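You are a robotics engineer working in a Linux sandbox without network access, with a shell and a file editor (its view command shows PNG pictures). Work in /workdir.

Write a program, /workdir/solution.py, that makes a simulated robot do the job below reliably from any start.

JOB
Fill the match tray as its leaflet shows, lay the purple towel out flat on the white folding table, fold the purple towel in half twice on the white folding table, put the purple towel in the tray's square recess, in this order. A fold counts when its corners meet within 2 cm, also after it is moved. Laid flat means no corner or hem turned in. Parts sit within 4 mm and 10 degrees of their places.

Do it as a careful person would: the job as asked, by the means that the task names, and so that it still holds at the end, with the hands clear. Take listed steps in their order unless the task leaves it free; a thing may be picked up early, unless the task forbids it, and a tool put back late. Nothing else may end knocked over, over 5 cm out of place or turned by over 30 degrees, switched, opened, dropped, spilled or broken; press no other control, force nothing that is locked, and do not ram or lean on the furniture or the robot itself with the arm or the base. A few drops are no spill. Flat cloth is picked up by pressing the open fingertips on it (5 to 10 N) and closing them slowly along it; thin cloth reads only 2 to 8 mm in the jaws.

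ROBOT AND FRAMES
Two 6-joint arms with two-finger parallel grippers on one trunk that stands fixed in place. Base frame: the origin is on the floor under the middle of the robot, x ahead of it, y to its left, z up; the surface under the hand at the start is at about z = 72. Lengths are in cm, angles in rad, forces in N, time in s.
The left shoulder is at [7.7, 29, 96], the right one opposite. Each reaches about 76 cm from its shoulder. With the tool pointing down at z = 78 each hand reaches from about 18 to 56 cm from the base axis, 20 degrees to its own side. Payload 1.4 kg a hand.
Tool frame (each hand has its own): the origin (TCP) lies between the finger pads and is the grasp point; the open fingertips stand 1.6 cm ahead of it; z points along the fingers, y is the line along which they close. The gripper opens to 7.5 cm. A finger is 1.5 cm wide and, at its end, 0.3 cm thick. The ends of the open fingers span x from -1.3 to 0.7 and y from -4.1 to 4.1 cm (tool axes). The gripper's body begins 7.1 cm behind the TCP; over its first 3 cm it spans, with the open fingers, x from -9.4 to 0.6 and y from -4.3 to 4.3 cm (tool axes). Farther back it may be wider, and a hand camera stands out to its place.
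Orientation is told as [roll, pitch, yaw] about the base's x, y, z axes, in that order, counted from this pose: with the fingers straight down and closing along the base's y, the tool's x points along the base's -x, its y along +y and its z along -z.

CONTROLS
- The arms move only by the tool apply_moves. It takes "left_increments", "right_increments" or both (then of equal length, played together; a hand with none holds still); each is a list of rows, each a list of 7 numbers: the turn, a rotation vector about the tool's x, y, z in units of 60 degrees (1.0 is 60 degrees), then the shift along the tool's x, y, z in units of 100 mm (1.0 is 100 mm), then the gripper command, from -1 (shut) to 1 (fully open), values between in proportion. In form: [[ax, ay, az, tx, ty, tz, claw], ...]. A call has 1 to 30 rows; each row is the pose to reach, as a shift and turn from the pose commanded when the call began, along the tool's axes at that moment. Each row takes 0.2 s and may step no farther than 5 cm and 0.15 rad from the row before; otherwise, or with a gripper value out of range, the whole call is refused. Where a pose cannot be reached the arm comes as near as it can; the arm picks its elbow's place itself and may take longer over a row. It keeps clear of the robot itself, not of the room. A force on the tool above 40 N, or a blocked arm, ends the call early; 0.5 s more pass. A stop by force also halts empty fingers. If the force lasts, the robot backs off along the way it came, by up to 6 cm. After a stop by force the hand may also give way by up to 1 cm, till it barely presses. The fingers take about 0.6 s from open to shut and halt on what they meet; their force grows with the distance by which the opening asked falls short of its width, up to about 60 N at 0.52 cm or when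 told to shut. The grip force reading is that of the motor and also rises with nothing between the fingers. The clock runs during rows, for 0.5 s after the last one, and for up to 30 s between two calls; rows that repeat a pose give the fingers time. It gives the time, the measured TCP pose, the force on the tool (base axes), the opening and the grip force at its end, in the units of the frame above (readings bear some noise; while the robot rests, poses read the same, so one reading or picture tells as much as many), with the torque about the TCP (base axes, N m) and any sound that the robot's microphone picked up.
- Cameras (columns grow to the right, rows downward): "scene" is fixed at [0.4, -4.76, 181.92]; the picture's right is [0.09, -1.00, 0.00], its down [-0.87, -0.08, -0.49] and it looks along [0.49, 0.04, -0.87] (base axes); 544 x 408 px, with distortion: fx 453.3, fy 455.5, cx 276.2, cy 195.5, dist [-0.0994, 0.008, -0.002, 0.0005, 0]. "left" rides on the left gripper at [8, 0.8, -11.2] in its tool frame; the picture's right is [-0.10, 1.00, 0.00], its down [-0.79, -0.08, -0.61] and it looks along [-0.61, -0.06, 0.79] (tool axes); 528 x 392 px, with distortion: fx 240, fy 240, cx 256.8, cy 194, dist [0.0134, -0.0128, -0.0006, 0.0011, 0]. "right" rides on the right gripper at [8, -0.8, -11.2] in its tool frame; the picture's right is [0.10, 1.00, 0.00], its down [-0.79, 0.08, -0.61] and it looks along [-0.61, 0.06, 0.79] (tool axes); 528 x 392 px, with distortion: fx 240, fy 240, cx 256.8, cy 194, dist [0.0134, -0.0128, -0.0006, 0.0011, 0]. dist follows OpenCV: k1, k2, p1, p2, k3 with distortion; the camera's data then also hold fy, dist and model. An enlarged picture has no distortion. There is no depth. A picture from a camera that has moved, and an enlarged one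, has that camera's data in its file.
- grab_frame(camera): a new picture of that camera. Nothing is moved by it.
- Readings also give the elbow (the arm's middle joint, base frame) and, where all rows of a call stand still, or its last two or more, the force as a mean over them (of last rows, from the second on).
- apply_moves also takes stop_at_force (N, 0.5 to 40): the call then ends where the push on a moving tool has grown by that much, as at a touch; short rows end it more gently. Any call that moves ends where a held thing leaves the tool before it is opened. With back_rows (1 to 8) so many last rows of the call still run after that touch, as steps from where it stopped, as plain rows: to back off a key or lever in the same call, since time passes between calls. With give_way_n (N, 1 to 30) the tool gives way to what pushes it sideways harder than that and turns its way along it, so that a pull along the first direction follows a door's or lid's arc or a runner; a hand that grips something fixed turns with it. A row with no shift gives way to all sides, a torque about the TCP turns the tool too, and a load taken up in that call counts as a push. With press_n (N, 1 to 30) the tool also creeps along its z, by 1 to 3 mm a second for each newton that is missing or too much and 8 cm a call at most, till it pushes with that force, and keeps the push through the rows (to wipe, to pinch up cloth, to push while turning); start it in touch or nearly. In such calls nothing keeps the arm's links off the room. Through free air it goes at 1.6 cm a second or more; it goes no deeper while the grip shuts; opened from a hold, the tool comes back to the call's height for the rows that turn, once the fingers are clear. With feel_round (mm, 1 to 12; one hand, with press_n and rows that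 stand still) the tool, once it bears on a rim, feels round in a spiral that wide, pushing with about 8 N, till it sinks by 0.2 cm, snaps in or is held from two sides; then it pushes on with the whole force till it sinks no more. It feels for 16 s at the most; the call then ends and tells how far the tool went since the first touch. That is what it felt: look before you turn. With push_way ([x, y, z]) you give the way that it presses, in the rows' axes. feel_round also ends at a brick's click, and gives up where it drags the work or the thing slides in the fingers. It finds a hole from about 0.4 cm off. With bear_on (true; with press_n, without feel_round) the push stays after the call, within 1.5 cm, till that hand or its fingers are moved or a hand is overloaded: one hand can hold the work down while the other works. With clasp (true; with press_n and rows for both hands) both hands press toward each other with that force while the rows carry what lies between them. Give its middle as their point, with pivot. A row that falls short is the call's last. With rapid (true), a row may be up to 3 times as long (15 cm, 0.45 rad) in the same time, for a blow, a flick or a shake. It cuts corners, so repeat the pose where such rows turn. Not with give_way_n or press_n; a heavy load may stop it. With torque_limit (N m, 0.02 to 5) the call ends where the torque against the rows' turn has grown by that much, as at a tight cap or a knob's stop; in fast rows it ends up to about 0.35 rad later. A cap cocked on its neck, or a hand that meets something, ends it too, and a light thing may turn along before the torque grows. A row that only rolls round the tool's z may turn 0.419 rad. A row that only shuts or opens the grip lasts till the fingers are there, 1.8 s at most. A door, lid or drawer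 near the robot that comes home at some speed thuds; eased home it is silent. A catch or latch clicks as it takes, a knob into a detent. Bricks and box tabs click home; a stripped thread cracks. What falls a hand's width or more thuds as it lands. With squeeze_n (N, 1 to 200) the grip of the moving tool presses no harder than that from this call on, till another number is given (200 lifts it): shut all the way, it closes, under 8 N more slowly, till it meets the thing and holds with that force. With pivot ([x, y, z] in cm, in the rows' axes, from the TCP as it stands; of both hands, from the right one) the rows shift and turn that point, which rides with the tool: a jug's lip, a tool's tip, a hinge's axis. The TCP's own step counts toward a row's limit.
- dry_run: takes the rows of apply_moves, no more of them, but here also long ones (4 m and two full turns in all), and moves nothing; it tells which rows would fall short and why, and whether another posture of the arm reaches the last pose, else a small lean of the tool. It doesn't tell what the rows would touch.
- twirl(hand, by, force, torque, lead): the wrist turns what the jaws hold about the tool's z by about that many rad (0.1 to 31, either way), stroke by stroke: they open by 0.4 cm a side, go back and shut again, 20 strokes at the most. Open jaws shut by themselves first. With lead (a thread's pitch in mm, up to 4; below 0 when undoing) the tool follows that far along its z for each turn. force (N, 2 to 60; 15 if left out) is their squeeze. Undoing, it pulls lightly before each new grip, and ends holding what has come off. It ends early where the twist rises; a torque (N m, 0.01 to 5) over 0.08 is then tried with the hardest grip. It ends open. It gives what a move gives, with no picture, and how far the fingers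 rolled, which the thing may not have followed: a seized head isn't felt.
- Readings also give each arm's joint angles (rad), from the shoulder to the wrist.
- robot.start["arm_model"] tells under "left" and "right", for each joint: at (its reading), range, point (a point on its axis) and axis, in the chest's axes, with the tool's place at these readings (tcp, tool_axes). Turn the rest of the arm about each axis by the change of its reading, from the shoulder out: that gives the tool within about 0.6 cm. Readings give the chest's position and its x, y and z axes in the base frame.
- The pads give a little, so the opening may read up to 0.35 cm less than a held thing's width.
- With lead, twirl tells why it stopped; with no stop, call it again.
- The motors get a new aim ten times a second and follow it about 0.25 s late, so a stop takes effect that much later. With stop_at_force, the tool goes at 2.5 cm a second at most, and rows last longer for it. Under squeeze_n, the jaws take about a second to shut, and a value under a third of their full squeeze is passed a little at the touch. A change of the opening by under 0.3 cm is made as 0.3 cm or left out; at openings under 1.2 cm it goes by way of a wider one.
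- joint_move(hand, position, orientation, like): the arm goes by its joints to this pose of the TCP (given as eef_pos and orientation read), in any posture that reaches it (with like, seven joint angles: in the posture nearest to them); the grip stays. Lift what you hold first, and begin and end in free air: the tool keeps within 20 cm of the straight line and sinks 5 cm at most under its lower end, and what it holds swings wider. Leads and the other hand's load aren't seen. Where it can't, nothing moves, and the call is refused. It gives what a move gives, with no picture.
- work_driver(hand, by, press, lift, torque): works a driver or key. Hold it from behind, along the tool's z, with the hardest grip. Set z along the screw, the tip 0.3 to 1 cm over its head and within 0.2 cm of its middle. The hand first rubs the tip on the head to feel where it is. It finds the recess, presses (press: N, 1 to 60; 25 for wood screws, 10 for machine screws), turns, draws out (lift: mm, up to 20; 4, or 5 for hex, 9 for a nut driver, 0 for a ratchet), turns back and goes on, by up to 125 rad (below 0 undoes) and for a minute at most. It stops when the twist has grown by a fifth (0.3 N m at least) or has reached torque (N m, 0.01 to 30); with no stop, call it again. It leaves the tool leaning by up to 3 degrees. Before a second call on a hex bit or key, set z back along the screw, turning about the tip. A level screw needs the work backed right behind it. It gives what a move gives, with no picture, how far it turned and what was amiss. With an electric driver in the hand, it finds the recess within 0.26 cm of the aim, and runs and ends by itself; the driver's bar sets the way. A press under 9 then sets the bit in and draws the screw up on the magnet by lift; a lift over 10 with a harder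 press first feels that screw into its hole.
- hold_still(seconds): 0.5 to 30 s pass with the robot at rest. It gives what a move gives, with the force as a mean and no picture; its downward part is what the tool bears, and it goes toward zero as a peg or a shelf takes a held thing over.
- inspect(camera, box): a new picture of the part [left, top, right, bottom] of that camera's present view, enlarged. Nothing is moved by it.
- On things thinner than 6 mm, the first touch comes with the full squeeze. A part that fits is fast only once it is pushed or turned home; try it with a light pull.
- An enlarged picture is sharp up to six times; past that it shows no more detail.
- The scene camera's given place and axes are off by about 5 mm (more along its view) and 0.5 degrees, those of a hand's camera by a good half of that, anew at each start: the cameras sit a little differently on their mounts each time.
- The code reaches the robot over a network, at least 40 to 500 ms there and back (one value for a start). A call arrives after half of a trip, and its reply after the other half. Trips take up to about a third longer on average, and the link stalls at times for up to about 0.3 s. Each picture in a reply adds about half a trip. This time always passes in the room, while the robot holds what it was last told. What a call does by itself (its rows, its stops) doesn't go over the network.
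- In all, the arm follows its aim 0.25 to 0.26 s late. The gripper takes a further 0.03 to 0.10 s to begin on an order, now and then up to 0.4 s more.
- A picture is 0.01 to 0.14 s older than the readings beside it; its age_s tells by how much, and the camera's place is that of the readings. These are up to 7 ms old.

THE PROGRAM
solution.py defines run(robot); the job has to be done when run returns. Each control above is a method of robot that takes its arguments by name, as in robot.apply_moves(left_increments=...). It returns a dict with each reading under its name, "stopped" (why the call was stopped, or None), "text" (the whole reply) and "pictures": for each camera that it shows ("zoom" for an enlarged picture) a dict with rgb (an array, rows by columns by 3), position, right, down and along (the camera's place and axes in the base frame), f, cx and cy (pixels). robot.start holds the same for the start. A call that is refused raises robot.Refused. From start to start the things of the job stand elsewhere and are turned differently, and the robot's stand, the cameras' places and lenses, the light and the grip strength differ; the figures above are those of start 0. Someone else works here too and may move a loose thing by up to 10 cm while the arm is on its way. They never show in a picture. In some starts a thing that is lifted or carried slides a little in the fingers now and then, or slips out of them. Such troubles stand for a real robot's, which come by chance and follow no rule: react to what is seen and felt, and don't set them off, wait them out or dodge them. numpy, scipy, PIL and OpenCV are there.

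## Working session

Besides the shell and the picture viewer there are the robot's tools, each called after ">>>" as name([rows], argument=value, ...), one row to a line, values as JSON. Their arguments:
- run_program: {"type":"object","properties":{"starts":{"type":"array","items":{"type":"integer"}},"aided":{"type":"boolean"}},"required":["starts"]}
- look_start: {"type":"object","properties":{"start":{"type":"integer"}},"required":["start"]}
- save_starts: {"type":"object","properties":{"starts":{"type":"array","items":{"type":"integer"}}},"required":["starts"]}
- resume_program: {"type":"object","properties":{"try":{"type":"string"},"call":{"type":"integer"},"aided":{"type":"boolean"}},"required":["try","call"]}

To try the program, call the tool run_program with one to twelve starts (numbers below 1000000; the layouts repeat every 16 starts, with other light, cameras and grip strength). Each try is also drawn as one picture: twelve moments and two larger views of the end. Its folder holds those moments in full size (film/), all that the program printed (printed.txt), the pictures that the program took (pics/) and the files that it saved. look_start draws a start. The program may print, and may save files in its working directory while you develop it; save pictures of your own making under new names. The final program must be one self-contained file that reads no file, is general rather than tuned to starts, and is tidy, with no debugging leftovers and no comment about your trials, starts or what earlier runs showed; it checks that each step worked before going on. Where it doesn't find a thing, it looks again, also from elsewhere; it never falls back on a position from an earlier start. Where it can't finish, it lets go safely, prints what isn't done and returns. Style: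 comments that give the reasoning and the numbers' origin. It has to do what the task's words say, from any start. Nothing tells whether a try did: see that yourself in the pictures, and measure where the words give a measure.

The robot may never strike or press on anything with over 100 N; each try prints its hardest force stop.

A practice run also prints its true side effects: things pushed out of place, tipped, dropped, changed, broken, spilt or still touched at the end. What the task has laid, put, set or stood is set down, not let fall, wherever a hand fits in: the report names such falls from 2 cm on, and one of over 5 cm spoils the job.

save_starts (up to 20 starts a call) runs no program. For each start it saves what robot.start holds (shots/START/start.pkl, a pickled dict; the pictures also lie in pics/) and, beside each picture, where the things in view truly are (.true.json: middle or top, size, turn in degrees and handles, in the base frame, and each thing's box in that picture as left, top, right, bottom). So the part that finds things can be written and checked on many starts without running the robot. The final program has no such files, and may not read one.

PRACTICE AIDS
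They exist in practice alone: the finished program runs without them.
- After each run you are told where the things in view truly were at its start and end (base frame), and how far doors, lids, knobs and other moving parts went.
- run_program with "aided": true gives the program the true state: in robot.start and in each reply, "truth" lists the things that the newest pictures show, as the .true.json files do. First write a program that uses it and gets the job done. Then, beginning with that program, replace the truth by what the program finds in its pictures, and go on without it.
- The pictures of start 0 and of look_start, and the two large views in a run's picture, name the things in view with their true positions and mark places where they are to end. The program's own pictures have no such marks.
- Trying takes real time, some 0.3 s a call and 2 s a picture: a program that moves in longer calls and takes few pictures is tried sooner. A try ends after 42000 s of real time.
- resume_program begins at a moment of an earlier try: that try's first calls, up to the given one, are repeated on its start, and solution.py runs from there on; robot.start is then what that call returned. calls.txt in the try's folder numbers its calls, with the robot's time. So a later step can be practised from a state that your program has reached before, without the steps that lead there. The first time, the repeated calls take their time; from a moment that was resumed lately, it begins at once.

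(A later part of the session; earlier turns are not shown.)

```bash
cd /workdir; cat src/70_cloth.py
```

```text
# ----------------------------------------------------------------------------------------------- handling cloth

# By the number of layers: how far inside the rim the inner finger presses, and how much higher than on one layer it
# stands there. Bent up into the jaws, a loose layer falls 0.8 cm short of the one above, so two need more bite.
# Four are scooped up at a crease, and these numbers only tell how they are laid down.
BITE, RISE = {1: 2.7, 2: 3.5, 4: 2.2}, {1: 0.0, 2: 0.45, 4: 1.3}
BESIDE = 0.6        # the outer finger comes down this far outside the rim
SQUASHED = 0.3      # what one layer reads in the shut jaws, and under a pressing fingertip
PRESS = 6.5         # N; the task asks for 5 to 10
SCOOP = 58 * DEG    # a finger pushed along the table jams unless it leans by more than the angle of friction, about 45
GUARD = 2.5         # the robot stops arms that come about this near to each other
HOVER = 6.0         # from this height a hand's camera sees 2.5 cm past the place where the fingers will come down


class Mishap(Exception):
    """The cloth was not caught or has slipped, or an arm was stopped on its way."""


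def pad(R):
    """The point, in the tool's axes, where the shut fingertips meet the table."""
    return np.array([0.1 + 0.55 * np.clip(-R[2, 0] / 0.15, -1, 1), 0.0, TIP])


def tip_pose(arm, point, R):
    R = arm.eased(point - R @ pad(R), R)
    return point - R @ pad(R), R


def tip_of(arm):
    p, R, _ = arm.pose
    return p + R @ pad(R)


class Grasp:
    """A place where the jaws straddle the cloth's rim: a corner or a spot on a hem, with the ways that the edges face.

    With aside, the fingers take the first of a corner's edges that far from the corner.
    """

    def __init__(self, point, sides, layers=1, aside=0.0, bite=None):
        self.point, self.sides, self.layers, self.aside = point, sides, layers, aside
        self.diagonal = len(sides) == 2 and not aside
        self.inward = -unit(sum(sides) if self.diagonal else sides[0])
        self.yaw = heading(self.inward) + math.pi / 2       # of a hand that closes straight across the rim
        self.bite = bite or BITE[layers]
        self.wide, self.shut = self.bite + BESIDE, layers * SQUASHED
        self.rim = point - aside * sides[-1]
        self.spot = self.rim + self.bite * self.inward      # where the inner finger presses

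    def shifted(self, step, deeper=0.0):
        return Grasp(self.point + step, self.sides, self.layers, self.aside, self.bite + deeper)

    def span(self, R):
        """The opening that puts the outer finger beside the cloth; jaws that are askew to a hem need more."""
        return self.wide if self.diagonal else self.wide / max(0.7, abs(R[:, 1] @ self.inward))

    def finger(self, R, opening):
        """The inner fingertip, which is the one on the cloth, in the tool's axes."""
        return pad(R) + [0, math.copysign(opening / 2, R[:, 1] @ self.inward), 0]

    def pose(self, R, opening, lift=0.0):
        """The tool's pose with the inner fingertip on the cloth, given the hand's axes with level jaws.

        On a stack the hand rolls, so that the outer fingertip still reaches the table and gets under the last layer.
        """
        way, rise = math.copysign(1, R[:, 1] @ self.inward) * R[:, 1], RISE[self.layers]
        rolled = rot(math.asin(rise / max(opening, rise + 1.3)) * np.cross(way, UP)) @ R
        # Jaws that are askew to a corner's diagonal still have to cross it inside the cloth.
        inner = self.rim + 1.7 * (self.inward - (self.inward @ way) * way) + self.bite * way if self.diagonal else self.spot
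        return inner + (rise + SQUASHED + lift) * UP - rolled @ self.finger(R, opening), rolled

    def scooping(self, R, inside, opening, lift=0.0):
        """The tool's pose and opening with the hand rolled far over and its lower fingertip that far inside the rim."""
        rolled = rot(SCOOP * np.cross(self.inward, UP)) @ R
        lower = self.rim + inside * self.inward + (SQUASHED + lift) * UP
        return lower - rolled @ (self.finger(R, opening) * [1, -1, 1]), rolled, opening

    def held(self, R):
        """The shut fingertips' place and the tool's axes."""
        p, rolled = self.pose(R, self.shut)
        return p + rolled @ pad(rolled), rolled

    def stances(self, table, arm, freedom):
        """How an arm can pinch here, within freedom (degrees) of closing straight across: (cost, turn, tilt, axes)."""
        body = gripper_points(arm, self.wide)
        upper = np.tile(body[:, 2] < -4, 3)
        for turn, tilt in itertools.product(range(0, 360, 10), (-15, -7, 2, 10, 18, 25, 31, 36, 41)):
            askew, R = abs(wrap(turn, 180)), attitude(self.yaw + turn * DEG, tilt * DEG)
            if askew > freedom or arm.slack(*self.pose(R, self.wide)) < 0.05:
                continue
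            poses = [self.pose(R, self.wide), self.pose(R, self.shut), self.pose(R, self.wide, HOVER)]
            slack, points = min(arm.slack(*pose) for pose in poses), np.concatenate([p + body @ axes.T for p, axes in poses])
            # All but the fingers stay above the ball rest, which is 1.2 cm high, and the tray.
            room = min(table.clearance(points, None, False), table.clearance(points[upper]) - 0.9)
            if slack > 0.05 and room > 0.6:
                yield askew / 40 + ((tilt - 10) / 26) ** 2 + 2 * max(0, 0.25 - slack) + max(0, 1.2 - room), turn, tilt, R

    def found_by(self, rig, arm):
        """The same grasp, measured again by a hand that is over it; None if that hand doesn't see the rim there."""
        outline = Outline([rig.look(arm, [self.point, self.rim], 5.5)], self.rim, 7.0 + self.aside / 2, self.layers)
        point = outline.locate(self.point, self.sides, self.aside)
        if point is None:
            # A corner that is not square, or half hidden by the heap, still shows as the rim's outermost point.
            offsets = outline.points[outline.seen] - self.rim[:2]
            near = offsets[np.linalg.norm(offsets, axis=1) < 1.5]
            if not len(near):
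                return None
            point = self.point + at(near[(near @ self.inward[:2] + 0.5 * np.linalg.norm(near, axis=1)).argmin()], 0)
        return self.shifted(point - self.point)


def spacing(poses):
    """How near two arms in these poses, {arm: (place, axes)}, come to each other."""
    if len(poses) < 2 or math.dist(*(pose[0] for pose in poses.values())) > 55:
        return 20.0
    clouds = []
    for arm, (p, R, *_) in poses.items():
        joints = arm.skeleton(arm.joints(p, R)[0])[0]
        clouds.append(np.r_[np.linspace(joints[0], joints[1], 6), np.linspace(joints[1], joints[2], 6)[1:], joints[3:4],
                            p + gripper_points(arm, 3.0) @ R.T])
    # The links are 10 cm thick; the robot's own guard gives the upper arms, with their motors, a wider berth.
    radii = np.pad([7.0] * 6 + [5.0] * 6, (0, len(clouds[0]) - 12))
    return (cdist(*clouds) - radii - radii[:, None]).min()


def in_turns(paths):
    """Times the arms' rows, together or one after the other, so that they keep apart: (least spacing, rows)."""
    longest, options = max(map(len, paths.values())), []
    for late in None, *paths:
        waits = {arm: longest - len(rows) if late is None else longest * (arm is late) for arm, rows in paths.items()}
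        timed = {arm: [arm.pose] * waits[arm] + rows for arm, rows in paths.items()}
        options.append((min(spacing({arm: rows[min(i, len(rows) - 1)] for arm, rows in timed.items()})
                            for i in range(3, 2 * longest + 3)), timed))
        if options[-1][0] > GUARD:
            break
    return max(options, key=lambda option: option[0])


def passable(table, curve):
    """Whether the arms can take the fingertips along curve(t) -> {arm: (point, axes)}."""
    for t in np.linspace(1, 0.1, 10):
        poses = {arm: tip_pose(arm, *stop) for arm, stop in curve(t).items()}
        if spacing(poses) < GUARD or any(
                arm.slack(p, R) < -0.01 or table.clearance(p + gripper_points(arm, 0.0) @ R.T, None, False) < 0.6
                for arm, (p, R) in poses.items()):
            return False
    return True


def cheapest(options, count):
    """The cheapest ways to pick one option, (cost, ...), for each arm, {arm: options}: (cost, {arm: the rest of it})."""
    picks = heapq.nsmallest(count, itertools.product(*options.values()), key=lambda pick: sum(one[0] for one in pick))
    return [(sum(one[0] for one in pick), {arm: one[1:] for arm, one in zip(options, pick)}) for pick in picks]


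def transfer(table, starts, ends, route, freedom, leeway, mirrored=False):
    """The best way to pinch the cloth at starts and lay it down at ends, each {arm: Grasp}, or None.

    The hands turn as the cloth does and keep their tilt, within leeway (degrees); in a fold, mirrored, it passes under the other finger.
    route makes the curve between the fingertips' poses at both ends. Returns (cost, first axes, last axes).
    """
    def clear(grasps, choices, count):
        """A few of the cheapest choices in which the arms keep apart, low and lifted."""
        return itertools.islice(((cost, pick) for cost, pick in cheapest(choices, count) if all(
            spacing({arm: grasps[arm].pose(pick[arm][0], grasps[arm].shut, lift) for arm in pick}) > GUARD + 0.5
            for lift in (0, HOVER))), 0, count // 50, 3)

    options = {}
    for arm, start in starts.items():
        firsts, options[arm] = list(start.stances(table, arm, freedom)), []
        lasts = list(ends[arm].stances(table, arm, freedom + leeway)) if firsts else []
        for cost, turn, tilt, R in firsts:
            twists = [math.hypot(wrap(last[1] - (180 - turn if mirrored else turn), 360), last[2] - tilt) for last in lasts]
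            # The hand takes the shorter way round, which must not lead through the stop of its roll joint.
            onward = [(0.6 * last[0] + twist / 30, last[3]) for last, twist in zip(lasts, twists) if twist <= leeway
                      and abs(swivel(arm, ends[arm].point, last[3]) - swivel(arm, start.point, R)) < 170 * DEG]
            if onward:
                options[arm].append((cost + min(one[0] for one in onward), R, onward))
        if not options[arm]:
            return None
    for cost, pick in clear(starts, options, 1800):
        for _, last in clear(ends, {arm: onward for arm, (_, onward) in pick.items()}, 600):
            axes = [{arm: one[0] for arm, one in choice.items()} for choice in (pick, last)]
            held = [{arm: grasps[arm].held(R) for arm, R in each.items()} for grasps, each in zip((starts, ends), axes)]
            if passable(table, route(*held)):
                return cost, *axes
    return None


def swivel(arm, point, R):
    """The hand's yaw, counted on through the turret and the roll joint without ever wrapping round."""
    radial = heading(point - SHOULDER[arm.side])
    return radial + wrap(hand_yaw(R) - radial)


def blend(R0, R1, t):
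    return R0 @ rot(t * rotvec(R0.T @ R1))


def follow(rig, curve, rows, start=0.0, end=1.0):
    """Takes the fingertips that hold the cloth along a curve, or a part of it."""
    stops = [curve(start + t * (end - start)) for t in ease(np.arange(1, rows + 1) / rows)]
    paths = {arm: [(*tip_pose(arm, *stop[arm]), 0.0) for stop in stops] for arm in stops[0]}
    if rig.move(paths, touching=True) or any(arm.gap < SQUASHED / 2 or norm(tip_of(arm) - point) > 3
                                             for arm, (point, _) in stops[-1].items()):
        raise Mishap


def in_step(stops, step):
    """Rows that take several arms to their stops, {arm: (place, axes, opening)}, in the same time."""
    count = max(len(arm.path(stop, step=step, rows=2)) for arm, stop in stops.items())
    return {arm: arm.path(stop, step=step, rows=count) for arm, stop in stops.items()}


def trim(rig, stops):
    """Takes out the last millimetres by which friction leaves the arms off their stops."""
    for _ in range(2):
        if all(norm(arm.pose[0] - stop[0]) < 0.17 for arm, stop in stops.items()):
            break
        rig.move(in_step(stops, 0.4), touching=True)


def approach(rig, stops):
    """Brings the hands to their stops over the cloth; where their ways would cross, first to places farther apart."""
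    rig.park(*(arm for arm in rig.arms.values() if len(stops) == 2 or arm not in stops))
    for arm in stops:
        rig.renew(arm)
    middle = np.mean([stop[0] for stop in stops.values()], 0)
    for apart in 0.0, 4.0, 8.0:
        paths = {arm: rig.over(arm, p + apart * unit(p - middle), *rest) for arm, (p, *rest) in stops.items()}
        least, paths = in_turns(paths)
        if least > GUARD - 0.5:
            break
    if least < GUARD - 0.5 or rig.move(paths) or apart and rig.move(in_step(stops, 2.0)):
        raise Mishap


def pinch(rig, grasps, axes):
    """Hovers, looks, presses the open fingertips on the cloth and closes them slowly; a hand that misses tries deeper.

    The inner finger stays where it is and the outer one sweeps the rim up against it, so the towel isn't dragged.
    Returns for each arm the step from the grasp's point, as its camera saw it, to where the inner finger came down.
    """
    def stops(lift):
        return {arm: (*grasp.pose(axes[arm], grasp.span(axes[arm]), lift), grasp.span(axes[arm]))
                for arm, grasp in grasps.items()}

    def pressing(arm, opening, share):
        grasp = grasps[arm]
        force = -share * (PRESS + 0.8 * (grasp.layers - 1)) * UP
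        return (*arm.pushing(*grasp.pose(axes[arm], max(opening, grasp.shut)), force), opening)

    approach(rig, stops(HOVER))
    bites = {}
    for _ in range(2):
        grasps = {arm: grasp.found_by(rig, arm) for arm, grasp in grasps.items()}
        if None in grasps.values():
            break
        spans = {arm: stop[2] for arm, stop in stops(0.0).items()}
        rig.move(in_step(stops(1.3), 1.6), touching=True)
        trim(rig, stops(1.3))
        rig.move(in_step(stops(0.3), 0.4), touching=True)
        rig.move({arm: [pressing(arm, spans[arm], share) for share in (0, 0.35, 0.7, 1)] for arm in grasps}, True)
        for arm, grasp in grasps.items():
            bites[arm] = at(arm.pose[0] + arm.pose[1] @ grasp.finger(axes[arm], spans[arm]) - grasp.point, 0.0)
        # The gripper takes steps of 3 mm or more only, and none under 1.2 cm but the last.
        count = int((min(spans.values()) - 1.3) / 0.33) + 1
        if rig.move({arm: [pressing(arm, opening, 1) for opening in (*np.linspace(spans[arm], 1.3, count)[1:], 0, 0, 0)]
                     for arm in grasps}, True, squeeze_n=200):
            break
        grasps = {arm: grasp.shifted(0.0, 0.7) for arm, grasp in grasps.items() if arm.gap < 0.6 * SQUASHED}
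        if not grasps:
            return bites
        rig.move(in_step(stops(HOVER), 1.2), touching=True)
    raise Mishap


def scoop(rig, arm, grasp, R):
    """Slides one fingertip along the table under a stack's crease while the other closes down on it.

    A pinch would bend the stack up into the jaws, which draws the upper layers out of line.
    """
    approach(rig, {arm: (*grasp.pose(R, 4.0, HOVER), 4.0)})
    grasp = grasp.found_by(rig, arm)
    if grasp is None or rig.move({arm: arm.path(*(grasp.scooping(R, -1.2, 4.0, lift) for lift in (3.5, 0.6)), step=1.6)}):
        raise Mishap
    p, rolled, _ = grasp.scooping(R, -1.2, 4.0)
    rig.move({arm: [(*arm.pushing(p, rolled, -force * UP), 4.0) for force in (0, 1.5, 3)]}, touching=True)
    touch = np.clip(arm.pose[0][2] - p[2], -0.4, 0.4)
    # The upper fingertip comes down 2.8 cm inside the rim, and the lower one passes under it.
    rows = [grasp.scooping(R, inside, 4.0, touch) for inside in np.linspace(-1.2, 2.8 - 4.0 * math.cos(SCOOP), 6)]
    rows += [(*grasp.scooping(R, 2.8 - max(opening, 1.1) * math.cos(SCOOP), max(opening, 1.1), touch)[:2], opening)
             for opening in (*np.linspace(4.0, 1.6, 8)[1:], 0, 0, 0)]
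    if rig.move({arm: [(*arm.pushing(p, axes, -1.5 * UP), opening) for p, axes, opening in rows]}, True,
                squeeze_n=200) or arm.gap < 2 * SQUASHED:
        raise Mishap


def release(rig, grasps, axes):
    """The pinch in reverse: one finger stays on the cloth while the other backs away, so that the rim can unroll."""
    like = next(iter(grasps.values()))
    openings = np.arange(max(1.3, like.shut + 0.5), like.wide + 0.9, 0.45)
    rig.move({arm: [(*grasp.pose(axes[arm], opening), opening) for opening in openings] for arm, grasp in grasps.items()},
             touching=True)
    rig.move(in_step({arm: (*grasp.pose(axes[arm], openings[-1], HOVER), openings[-1]) for arm, grasp in grasps.items()}, 1.5))
```

```bash
cd /workdir; cat src/10_base.py src/20_rig.py
```

```text
"""Fill the match tray, lay the towel flat, fold it twice and put it in the tray's recess.

Lengths are in cm and angles in rad, in the base frame. The program first calibrates both arms and all three
cameras on the empty tray. After that it finds every thing afresh before it touches it, and looks at the result
of every step.
"""
import copy
import functools
import heapq
import itertools
import math

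import cv2
import numpy as np
from scipy.ndimage import gaussian_filter1d, minimum_filter1d
from scipy.optimize import least_squares
from scipy.spatial.distance import cdist
from scipy.spatial.transform import Rotation

TABLE = 72.0                        # height of the table top, as the task gives it
UP = np.array([0.0, 0.0, 1.0])
DOWN = np.diag([-1.0, 1.0, -1.0])   # the tool's axes with the fingers straight down
SIDES = ('left', 'right')
DEG = math.pi / 180


class Trouble(Exception):
    """A step did not work out; the text says which."""


# ---------------------------------------------------------------------------------------------------- geometry

def norm(v):
    return float(np.linalg.norm(v))


def unit(v):
    return np.asarray(v, float) / max(norm(v), 1e-9)


def wrap(angle, period=2 * math.pi):
    return (angle + period / 2) % period - period / 2


def rot(vector):
    return cv2.Rodrigues(np.array(vector, float))[0]


def rotvec(matrix):
    return Rotation.from_matrix(matrix).as_rotvec()


def at(point, z):
    """The point moved to the height z."""
    return np.array([point[0], point[1], z], float)


def heading(v):
    return math.atan2(v[1], v[0])


def toward(angle):
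    return np.array([math.cos(angle), math.sin(angle), 0.0])


def attitude(yaw, tilt=0.0):
    """Tool axes with the jaws level, the fingers leaning by tilt from straight down toward the heading yaw."""
    return rot([0, 0, yaw]) @ rot([0, -tilt, 0]) @ DOWN


def hand_yaw(R):
    return heading(R[:, 1]) - math.pi / 2


# -------------------------------------------------------------------------------------------------- kinematics
# The lengths and ranges are those of robot.start["arm_model"], put into closed form: turret, shoulder, elbow,
# wrist pitch, wrist swing and roll. The TCP lies HAND_OFFSET beside the roll axis.

SHOULDER = {'left': np.array([6.0, 30.0, 96.0]), 'right': np.array([6.0, -30.0, 96.0])}
TURRET, UPPER, FORE, FORE_BEND, WRIST, HAND, HAND_OFFSET = 2.0, 26.4, 25.23, 0.2403, 7.4, 16.63, 4.4
LIMITS = np.array([[-2.5, 2.5], [-1.535, 2.059], [0.035, 3.054], [-1.535, 1.535], [-1.535, 1.535], [-2.059, 2.059]])


def solve(side, p, R):
    """The joint angles for a tool pose, and how far the arm is stretched (1 is straight)."""
    x, z = R[:, 0], R[:, 2]
    w = p - HAND_OFFSET * x - HAND * z - SHOULDER[side]
    turret = math.atan2(w[1], w[0])
    c, s = math.cos(turret), math.sin(turret)
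    pitch = math.atan2(z[0] * c + z[1] * s, z[2]) % (2 * math.pi)
    swing = math.asin(max(-1.0, min(1.0, z[1] * c - z[0] * s)))
    r = w[0] * c + w[1] * s - TURRET - WRIST * math.sin(pitch)
    h = w[2] - WRIST * math.cos(pitch)
    d = math.hypot(r, h)
    bend = math.acos(max(-1.0, min(1.0, (d * d - UPPER ** 2 - FORE ** 2) / (2 * UPPER * FORE))))
    shoulder = math.atan2(r, h) - math.atan2(FORE * math.sin(bend), UPPER + FORE * math.cos(bend))
    elbow = bend + FORE_BEND
    axis = np.array([c * math.cos(pitch), s * math.cos(pitch), -math.sin(pitch)])
    roll = math.atan2(-(axis @ R[:, 1]), axis @ x)
    return np.array([turret, shoulder, elbow, wrap(pitch - shoulder - elbow), swing, roll]), d / (UPPER + FORE)


def skeleton(side, q):
    """Shoulder, elbow, wrist, the root of the hand and the TCP as points, and the tool's axes."""
    out = toward(q[0])
    points = [SHOULDER[side] + TURRET * out]
    for length, angle in (UPPER, q[1]), (FORE, q[1] + q[2] - FORE_BEND), (WRIST, q[1] + q[2] + q[3]):
        points.append(points[-1] + length * (out * math.sin(angle) + UP * math.cos(angle)))
    R = rot([0, 0, q[0]]) @ rot([0, q[1] + q[2] + q[3], 0]) @ rot([-q[4], 0, 0]) @ rot([0, 0, q[5]])
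    return np.array(points + [points[-1] + HAND * R[:, 2] + HAND_OFFSET * R[:, 0]]), R


def forward(side, q):
    points, R = skeleton(side, q)
    return points[-1], R


def ease(t):
    return 0.3 * t + 0.7 * t * t * (3 - 2 * t)


def glide(start, end, step=3.0, rows=1):
    """Rows (place, axes, opening) along the straight line between two such poses, eased at both ends.

    step is the mean travel in a row of 0.2 s; the ease makes the fastest row 1.35 times as long.
    """
    turn = rotvec(start[1].T @ end[1])
    n = max(rows, math.ceil(norm(end[0] - start[0]) / step), math.ceil(norm(turn) / min(0.095, step / 15)))
    return [(start[0] + t * (end[0] - start[0]), start[1] @ rot(t * turn), start[2] + t * (end[2] - start[2]))
            for t in ease(np.arange(1, n + 1) / n)]


# ---------------------------------------------------------------------------------------------------- pictures

def table_white(rgb):
    """The colour of the white table in a picture, which is the largest bright grey thing in it."""
    pixels = rgb.reshape(-1, 3).astype(np.float32)
    low, high = pixels.min(1), pixels.max(1)
    return np.median(pixels[(low >= np.percentile(low, 80)) & (high - low < 0.3 * high)], 0)


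def sample(image, pixels, outside=0.0):
    """The image's values at pixel positions of any shape."""
    flat = np.asarray(pixels, np.float32).reshape(-1, 2)
    count = len(flat)
    grid = np.resize(flat, (count // 1000 + 1, 1000, 2))    # remap takes no more than 32767 columns
    values = cv2.remap(image, grid[..., 0], grid[..., 1], cv2.INTER_LINEAR, borderValue=(outside,) * 3)
    return values.reshape((-1,) + image.shape[2:])[:count].reshape(np.shape(pixels)[:-1] + image.shape[2:])


def ramp(values, low, high):
    return np.clip((values - low) / (high - low), 0, 1)


class View:
    """A picture, scaled so that the table is white (1, 1, 1), with the place c and the axes R of its camera."""

    def __init__(self, picture, white):
        self.rgb = picture['rgb'].astype(np.float32) / white
        self.size = np.array(self.rgb.shape[1::-1])
        self.c = np.array(picture['position'], float)
        u, _, v = np.linalg.svd(np.array([picture['right'], picture['down'], picture['along']], float).T)
        self.R = u @ v
        self.f = float(picture['f'])
        self.K = np.array([[self.f, 0, picture['cx']], [0, picture.get('fy', self.f), picture['cy']], [0, 0, 1.0]])
        self.dist = np.array(picture.get('dist', np.zeros(5)), float)
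        self.smooth = cv2.GaussianBlur(self.rgb, (0, 0), 0.7)
        self.hsv = cv2.cvtColor(self.smooth, cv2.COLOR_RGB2HSV)
        self.hidden = np.zeros(self.rgb.shape[:2], np.uint8)    # where the robot itself is in the way

    def moved(self, change):
        """The same picture, its camera turned by change[:3] and shifted by change[3:]."""
        other = copy.copy(self)
        other.R, other.c = rot(change[:3]) @ self.R, self.c + change[3:6]
        return other

    def project(self, points):
        q = (np.asarray(points, float) - self.c) @ self.R
        depth = np.maximum(q[..., 2], 0.5)
        x, y = q[..., 0] / depth, q[..., 1] / depth
        if self.dist.any():
            k1, k2, p1, p2, k3 = self.dist
            r2 = np.minimum(x * x + y * y, 2.2)     # outside the picture the lens polynomial folds back
            g = 1 + r2 * (k1 + r2 * (k2 + r2 * k3))
            x, y = x * g + 2 * p1 * x * y + p2 * (r2 + 2 * x * x), y * g + p1 * (r2 + 2 * y * y) + 2 * p2 * x * y
        return np.stack([self.K[0, 0] * x + self.K[0, 2], self.K[1, 1] * y + self.K[1, 2]], -1)

    def rays(self, pixels):
        pixels = np.asarray(pixels, float)
        flat = cv2.undistortPoints(pixels.reshape(-1, 1, 2).copy(), self.K, self.dist)[:, 0]
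        rays = np.c_[flat, np.ones(len(flat))] @ self.R.T
        return (rays / np.linalg.norm(rays, axis=1, keepdims=True)).reshape(pixels.shape[:-1] + (3,))

    def on_plane(self, pixels, z):
        rays = self.rays(pixels)
        return self.c + rays * ((z - self.c[2]) / np.minimum(rays[..., 2], -1e-3))[..., None]

    def shows(self, pixels, margin=3):
        return ((pixels >= margin) & (pixels <= self.size - 1 - margin)).all(-1)

    def scale(self, point):
        """Pixels per cm at a point."""
        return self.f / max((np.asarray(point) - self.c) @ self.R[:, 2], 1.0)

    def tint(self, hue, spread, saturation, value=0.15):
        """0 to 1 for each pixel: its hue is within spread of hue (degrees), and it is that vivid and bright."""
        h, s, v = cv2.split(self.hsv)
        return (ramp(abs(wrap(h - hue, 360)), spread + 2, spread - 2) * ramp(s, saturation - 0.06, saturation + 0.06)
                * ramp(v, value - 0.04, value + 0.04)).astype(np.float32)


class Chart:
    """A square grid on a level plane, to look at pictures from straight above. Rows go along x, columns along y."""

    def __init__(self, low, high, cell):
        self.low, self.cell = np.array(low[:2], float), cell
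        axes = [np.arange(low[i], high[i], cell) for i in (0, 1)]
        self.xy = np.stack(np.meshgrid(*axes, indexing='ij'), -1)

    def draw(self, view, image, z, outside=0.0):
        return sample(image, view.project(np.dstack([self.xy, np.full(self.xy.shape[:2], z)])), outside)

    def pixels(self, points):
        return ((np.asarray(points)[..., :2] - self.low) / self.cell)[..., ::-1]

    def places(self, pixels):
        return np.asarray(pixels, float)[..., ::-1] * self.cell + self.low


# ------------------------------------------------------------------------------------------------------ the rig

OPEN = 7.5
# Friction holds a joint until its command leads the reading by this much, going down and going up
# (measured with small steps of each joint; the values are kept up to date as the arm moves).
DEAD_BAND = np.array([[-4.5, -16.0, -9.0, -9.0, -9.0, -6.0], [4.5, 11.5, 7.0, 8.0, 9.0, 6.0]]) / 1000
STIFFNESS = np.array([60.0, 61.0, 60.0, 19.0, 19.0, 19.0])     # N m per rad of lead, from pressing on the table
# Against its readings each arm's mount is pitched up, and its joints sag by as much. The readings are true at one
# pose, with the fingers down and this far from the shoulder. All three were measured with pictures and touches.
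MOUNT, SAG, TRUE_AT = rot([0, -1.4 * DEG, 0]), np.array([0, 1.25, 0.4, -0.4, 0, 0]) * DEG, np.array([34.0, 0.0, -2.0])
# The outline of an open finger in the tool's axes, measured on enlarged side views of the gripper:
# z, the least and the greatest x, and the thickness there.
FINGER = np.array([[1.6, -0.45, 0.65, 0.3], [-1.0, -2.9, 0.7, 0.8], [-3.0, -4.8, 0.75, 1.5], [-4.2, -6.3, 0.8, 1.9],
                   [-5.3, -9.5, 0.8, 2.2], [-6.3, -9.5, 0.8, 2.3]])
TIP = FINGER[0, 0]


def finger_corners(opening, sign):
    return np.array([[x, sign * (opening / 2 + y), z] for z, x0, x1, thick in FINGER for x in (x0, x1)
                     for y in (0, thick)])


class Arm:
    """One arm. Its poses are true ones: the readings plus the joint offsets and the shift found by calibration."""

    def __init__(self, side, start):
        self.side = side
        self.trim(SAG, 0.0)
        self.band = DEAD_BAND.copy()
        self.opening = OPEN
        self.take(start)
        self.picture = start['pictures'][side]
        self.white = table_white(self.picture['rgb'])
        view = View(self.picture, self.white)
        p, R = self.command = forward(side, self.read)
        self.eye, self.eye_axes = self.given_eye = (view.c - p) @ R, R.T @ view.R
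        self.command_known = False

    def take(self, reply):
        """Keeps a reply's readings. The tool's pose has more digits than the joint angles, so they come from it."""
        R = Rotation.from_euler('xyz', reply[self.side + '_orientation']).as_matrix() @ DOWN
        self.read = solve(self.side, np.array(reply[self.side + '_eef_pos'], float), R)[0]
        self.gap = float(reply[self.side + '_finger_gap'])
        self.force = np.array(reply.get(self.side + '_mean force', reply[self.side + '_ft_force']), float)

    def trim(self, offset, error):
        """Sets the joints' offsets, and the shift that leaves only this error where the readings are true."""
        home = SHOULDER[self.side] + TRUE_AT
        self.offset = offset
        self.shift = home + error - MOUNT @ forward(self.side, solve(self.side, home, DOWN)[0] + offset)[0]

    def skeleton(self, read):
        points, R = skeleton(self.side, read + self.offset)
        return points @ MOUNT.T + self.shift, MOUNT @ R

    def pose_at(self, read):
        points, R = self.skeleton(read)
        return points[-1], R

    def joints(self, p, R):
        """What the joints read at a true pose, and how far the arm is stretched there."""
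        q, stretch = solve(self.side, (p - self.shift) @ MOUNT, MOUNT.T @ R)
        return q - self.offset, stretch

    @property
    def pose(self):
        return (*self.pose_at(self.read), self.opening)

    def slack(self, p, R):
        """How far (rad) a pose is from the nearest joint limit or from the straight arm; below 0 it is out of reach."""
        q, stretch = self.joints(p, R)
        return min((q - LIMITS[:, 0]).min(), (LIMITS[:, 1] - q).min(), (0.995 - stretch) * 8)

    def eased(self, p, R):
        """The axes R, with the fingers leaning outward as much more as the wrist's range and the arm's length need."""
        for _ in range(25):
            q, stretch = self.joints(p, R)
            excess = max((q[3] - LIMITS[3, 1] + 0.03) / 3, (stretch - 0.993) * 2)
            if excess < 3e-4:
                break
            R = rot(min(excess, 0.1) * toward(q[0] - math.pi / 2)) @ R
        return R

    def pushing(self, p, R, force):
        """The pose to ask for so that the tool, stopped at (p, R), pushes with this force. The joints are springs."""
        q = self.joints(p, R)[0]
        levers = np.array([self.pose_at(q + 1e-4 * joint)[0] - self.pose_at(q)[0] for joint in np.eye(6)]) / 1e-2
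        return self.pose_at(q + levers @ force / STIFFNESS)

    def path(self, *stops, step=3.0, rows=1):
        """Rows from the present pose through the stops, each (place, axes) or (place, axes, opening)."""
        result = [self.pose]
        for stop in stops:
            result += glide(result[-1], (np.asarray(stop[0], float), *stop[1:], result[-1][2])[:3], step, rows)
        return result[1:]

    def swing(self, p, R, opening=None, start=None):
        """Rows to a pose with all joints turning evenly, for long ways through free air."""
        start = start or self.pose
        q0, q1 = (self.joints(place, self.eased(place, axes))[0] for place, axes in (start[:2], (p, R)))
        coarse = [self.pose_at(q0 + t * (q1 - q0)) for t in np.linspace(0, 1, 7)]
        n = math.ceil(sum(max(norm(b[0] - a[0]) / 3.4, norm(rotvec(a[1].T @ b[1])) / 0.1)
                          for a, b in zip(coarse, coarse[1:]))) + 1
        poses = [self.pose_at(q0 + ease(t) * (q1 - q0)) for t in np.arange(1, n + 1) / n]
        floor = min(start[0][2], p[2])
        return [(at(place, max(place[2], floor)), axes, start[2] if opening is None else opening) for place, axes in poses]

    def commands(self, rows):
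        """The poses to command for these rows: each joint leads by its dead band in the way that it turns."""
        low, high = self.band
        lead = np.clip(solve(self.side, *self.command)[0] - self.read, low, high)
        before, result = self.read, []
        for p, R, opening in rows:
            q = self.joints(p, self.eased(p, R))[0]
            lead = np.clip(lead + (q - before) / 0.003 * (high - low), low, high)
            result.append((*forward(self.side, np.clip(q + lead, *(0.995 * LIMITS.T))), opening))
            before = q
        return result

    def learn(self, before):
        """After a free move, what a joint still lags behind its command is the edge of its dead band."""
        lead = solve(self.side, *self.command)[0] - self.read
        for j, moved in enumerate(self.read - before):
            edge = int(moved > 0)
            if 0.003 < abs(moved) < 0.12 and abs(lead[j] - self.band[edge, j]) < 0.008:
                self.band[edge, j] += 0.35 * (lead[j] - self.band[edge, j])

    def camera(self, p, R, view=None):
        """A view (by default a blank one) with its camera where it is when the tool has this pose."""
        view = copy.copy(view or View(self.picture, self.white))
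        view.c, view.R = p + R @ self.eye, R @ self.eye_axes
        return view

    def finger_mask(self, view, grow=0.15):
        """Where the fingers and the gripper's body cover a picture of this hand, with a margin of grow cm."""
        mask = np.zeros(view.rgb.shape[:2], np.uint8)
        local = self.camera(np.zeros(3), np.eye(3), view)
        body = np.array(list(itertools.product((-9.5, 0.9), (-6.5, 6.5), (-6.0, -9.0))))
        pieces = [finger_corners(self.gap, sign)[i:i + 8] for sign in (-1, 1) for i in range(0, 20, 4)]
        for corners in pieces + [body]:
            cv2.fillConvexPoly(mask, cv2.convexHull(np.round(local.project(corners)).astype(np.int32)), 1)
        size = 2 * round(grow * local.scale(np.zeros(3))) + 1
        return cv2.dilate(mask, np.ones((size, size), np.uint8))


class Rig:
    """The robot: two arms and three cameras."""

    def __init__(self, robot):
        self.robot = robot
        self.arms = {side: Arm(side, robot.start) for side in SIDES}
        picture = robot.start['pictures']['scene']
        self.white = table_white(picture['rgb'])
        self.scene = View(picture, self.white)

    def take(self, reply):
        for arm in self.arms.values():
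            arm.take(reply)
        return reply

    def move(self, paths, touching=False, **options):
        """Plays the rows of one or both arms, {arm: rows}. Returns why it stopped early, or None."""
        count = max(len(rows) for rows in paths.values())
        tracks = {arm: [(*arm.command, arm.opening)] + arm.commands(rows + rows[-1:] * (count - len(rows)))
                  for arm, rows in paths.items()}
        i = 1
        while i < len(next(iter(tracks.values()))):
            # The lead can make a row longer than the 5 cm and 0.15 rad allowed; such rows are halved.
            if any(norm(t[i][0] - t[i - 1][0]) > 4.9 or norm(rotvec(t[i][1].T @ t[i - 1][1])) > 0.135
                   for t in tracks.values()):
                for track in tracks.values():
                    track.insert(i, halfway(track[i - 1], track[i]))
            else:
                i += 1
        before = {arm: arm.read for arm in paths}
        done = 1
        while done < i:
            # A call ends after 30 rows, or at 1.4 rad from its start, where turn vectors begin to overstate a step.
            end = done + 1
            while end < min(i, done + 30) and all(norm(rotvec(t[done - 1][1].T @ t[end][1])) < 1.4
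                                                  for t in tracks.values()):
                end += 1
            stopped = self.play({arm: track[done:end] for arm, track in tracks.items()}, touching, options)
            if stopped:
                return stopped
            done = end
        if not touching:
            for arm in paths:
                arm.learn(before[arm])
        return None

    def play(self, tracks, touching, options):
        for arm, track in tracks.items():
            p0, R0 = arm.command
            options = {**options, arm.side + '_increments': [
                [*map(float, rotvec(R0.T @ R) / (60 * DEG)), *map(float, (p - p0) @ R0 / 10),
                 float(np.clip(2 * opening / OPEN - 1, -1, 1))] for p, R, opening in track]}
        stopped = self.take(self.robot.apply_moves(**options))['stopped']
        for arm, track in tracks.items():
            arm.command, arm.opening = track[-1][:2], track[-1][2]
            if not touching and abs(solve(arm.side, *arm.command)[0] - arm.read).max() > 0.08:
                stopped = stopped or 'fell short'
        for arm in tracks:
            if stopped:
                # The robot has changed the commanded pose by itself; it lies near the reading.
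                arm.command, arm.command_known = forward(arm.side, arm.read + arm.band.mean(0)), False
        return stopped

    def renew(self, arm):
        """Makes the commanded pose known exactly, by commanding the present one outright. For free air only."""
        if not arm.command_known:
            p, R = forward(arm.side, arm.read)
            angles = Rotation.from_matrix(R @ DOWN).as_euler('xyz')
            try:
                self.take(self.robot.joint_move(hand=arm.side, position=p.tolist(), orientation=angles.tolist()))
            except self.robot.Refused:
                return
            arm.command, arm.command_known = (p, R), True

    def settle(self, arm, p, R, within=0.15, tries=2):
        """Trims the last millimetres that friction has left."""
        for _ in range(tries):
            now = arm.pose
            if norm(now[0] - p) < within and norm(rotvec(now[1].T @ R)) < 0.02:
                break
            self.move({arm: arm.path((p, R), step=0.6, rows=2)})

    def look(self, arm=None, around=None, margin=0.0):
        """A new picture of a hand's camera, or of the scene camera; enlarged around some points if they are given."""
        name = arm.side if arm else 'scene'
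        whole = arm.camera(*arm.pose[:2]) if arm else self.scene
        box = None
        if around is not None:
            pixels = np.clip(whole.project(np.reshape(around, (-1, 3))), 0, whole.size)
            grow = margin * whole.scale(np.reshape(around, (-1, 3)).mean(0))
            # Enlarging adds detail up to six times; the box gets the picture's own shape and stays inside it.
            half = max(((np.ptp(pixels, axis=0) / 2 + grow) / whole.size).max(), 0.5 / 6) * whole.size
            if half[0] < 0.42 * whole.size[0]:
                middle = np.clip((pixels.min(0) + pixels.max(0)) / 2, half, whole.size - half)
                box = [int(round(value)) for value in (*(middle - half), *(middle + half))]
        if box:
            picture = self.robot.inspect(camera=name, box=box)['pictures']['zoom']
        else:
            picture = self.robot.grab_frame(camera=name)['pictures'][name]
        view = View(picture, arm.white if arm else self.white)
        if arm:
            # An arm may still be settling when its move has ended, so the picture's own reading counts.
            R = view.R @ arm.given_eye[1].T
            arm.read = solve(arm.side, view.c - R @ arm.given_eye[0], R)[0]
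            whole = arm.camera(*arm.pose[:2], view)
        view.c, view.R = whole.c, whole.R
        view.hidden = arm.finger_mask(view) if arm else self.arms_mask(view)
        return view

    def arms_mask(self, view, postures=None):
        """Where the arms cover a scene picture, drawn as rows of balls that hold links, motors and hand cameras."""
        mask = np.zeros(view.rgb.shape[:2], np.uint8)
        for arm, read in (postures or {arm: arm.read for arm in self.arms.values()}).items():
            points, R = arm.skeleton(read)
            tcp = points[-1]
            links = [(points[0] - 10 * UP, points[0], 4.5), (points[0], points[1], 5.0), (points[1], points[2], 6.0),
                     (points[2], points[3], 6.0), (points[3], tcp + R @ [-4.4, 0, -8], 4.0),
                     (tcp + R @ [-4.4, 0, -5], tcp + R @ [-4.4, 0, -8], 7.0), (tcp + R @ [0, 4, 1], tcp + R @ [0, -4, 1], 1.5),
                     (tcp + R @ [-4.4, 0, -12.5], tcp + R @ [8.8, 0, -12.1], 2.0)]
            for a, b, radius in links:
                beads = np.linspace(a, b, 2 + int(2 * norm(b - a) / radius))
                for bead, pixel in zip(beads, np.clip(view.project(beads), -9000, 9000).astype(int).tolist()):
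                    if unit(bead - view.c) @ view.R[:, 2] > 0.4:
                        cv2.circle(mask, pixel, int(min(radius * view.scale(bead), 2000)) + 1, 1, -1)
        return mask

    def park(self, *arms, clear=None):
        """Swings arms out to their own sides; given points, to where they hide the least of the ground between them."""
        paths = {}
        for arm in arms:
            yaws = np.array([70, 40, 5, 120] if clear is not None else [70]) * DEG * (1 if arm.side == 'left' else -1)
            poses = [(at(SHOULDER[arm.side] + 26 * toward(yaw), 97.0), attitude(yaw, 10 * DEG)) for yaw in yaws]
            if clear is not None:
                ground = np.zeros(self.scene.rgb.shape[:2], np.uint8)
                cv2.fillConvexPoly(ground, cv2.convexHull(self.scene.project(clear).astype(np.int32)), 1)
                poses.sort(key=lambda pose: round(
                    20 * (ground & self.arms_mask(self.scene, {arm: arm.joints(*pose)[0]})).sum()
                    / max(ground.sum(), 1)))
            if norm(poses[0][0] - arm.pose[0]) > 2:
                paths[arm] = self.over(arm, *poses[0])
        if paths:
            self.move(in_turns(paths)[1])

    def over(self, arm, p, R, opening=None, height=85.0):
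        """Rows that rise to a height above everything on the table, swing across and come straight down to a pose."""
        def aloft(place, axes):
            stops = [place + max(0.0, height - place[2]) * way_up(axes)]
            if stops[0][0] < 32 and stops[0][2] < 92:
                stops.append(np.array([32, *stops[0][1:]]))     # the hand turns only where it can't meet the shelf
            return stops

        start, p = arm.pose, np.asarray(p, float)
        if norm((p - start[0])[:2]) < 3 and norm(rotvec(R.T @ start[1])) < 0.2:
            return arm.path((p, R, start[2] if opening is None else opening))
        rows = arm.path(*[(stop, start[1]) for stop in aloft(*start[:2]) if norm(stop - start[0]) > 1])
        *down, top = [p] + [stop for stop in aloft(p, R) if norm(stop - p) > 0.5]
        rows += arm.swing(top, R, opening, rows[-1] if rows else None)
        for stop in reversed(down):
            rows += glide(rows[-1], (stop, R, rows[-1][2]), 2.5, 2)
        return rows

    def go(self, arm, p, R, opening=None, height=85.0):
        """Takes one arm to a pose by way of free air, after parking the other one."""
        self.park(*(other for other in self.arms.values() if other is not arm))
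        self.renew(arm)
        return self.move({arm: self.over(arm, p, R, opening, height)})

    def grip(self, openings, rows=1, **options):
        """Moves only the fingers, {arm: opening}."""
        return self.play({arm: [(*arm.command, opening)] * rows for arm, opening in openings.items()}, True, options)


def way_up(R):
    """The step for each cm of rise: straight up, but out from under the shelf if the fingers lean toward the robot."""
    return np.array([max(0.0, R[0, 2] / R[2, 2]), 0.0, 1.0])


def halfway(a, b):
    return (a[0] + b[0]) / 2, a[1] @ rot(rotvec(a[1].T @ b[1]) / 2), b[2]
```

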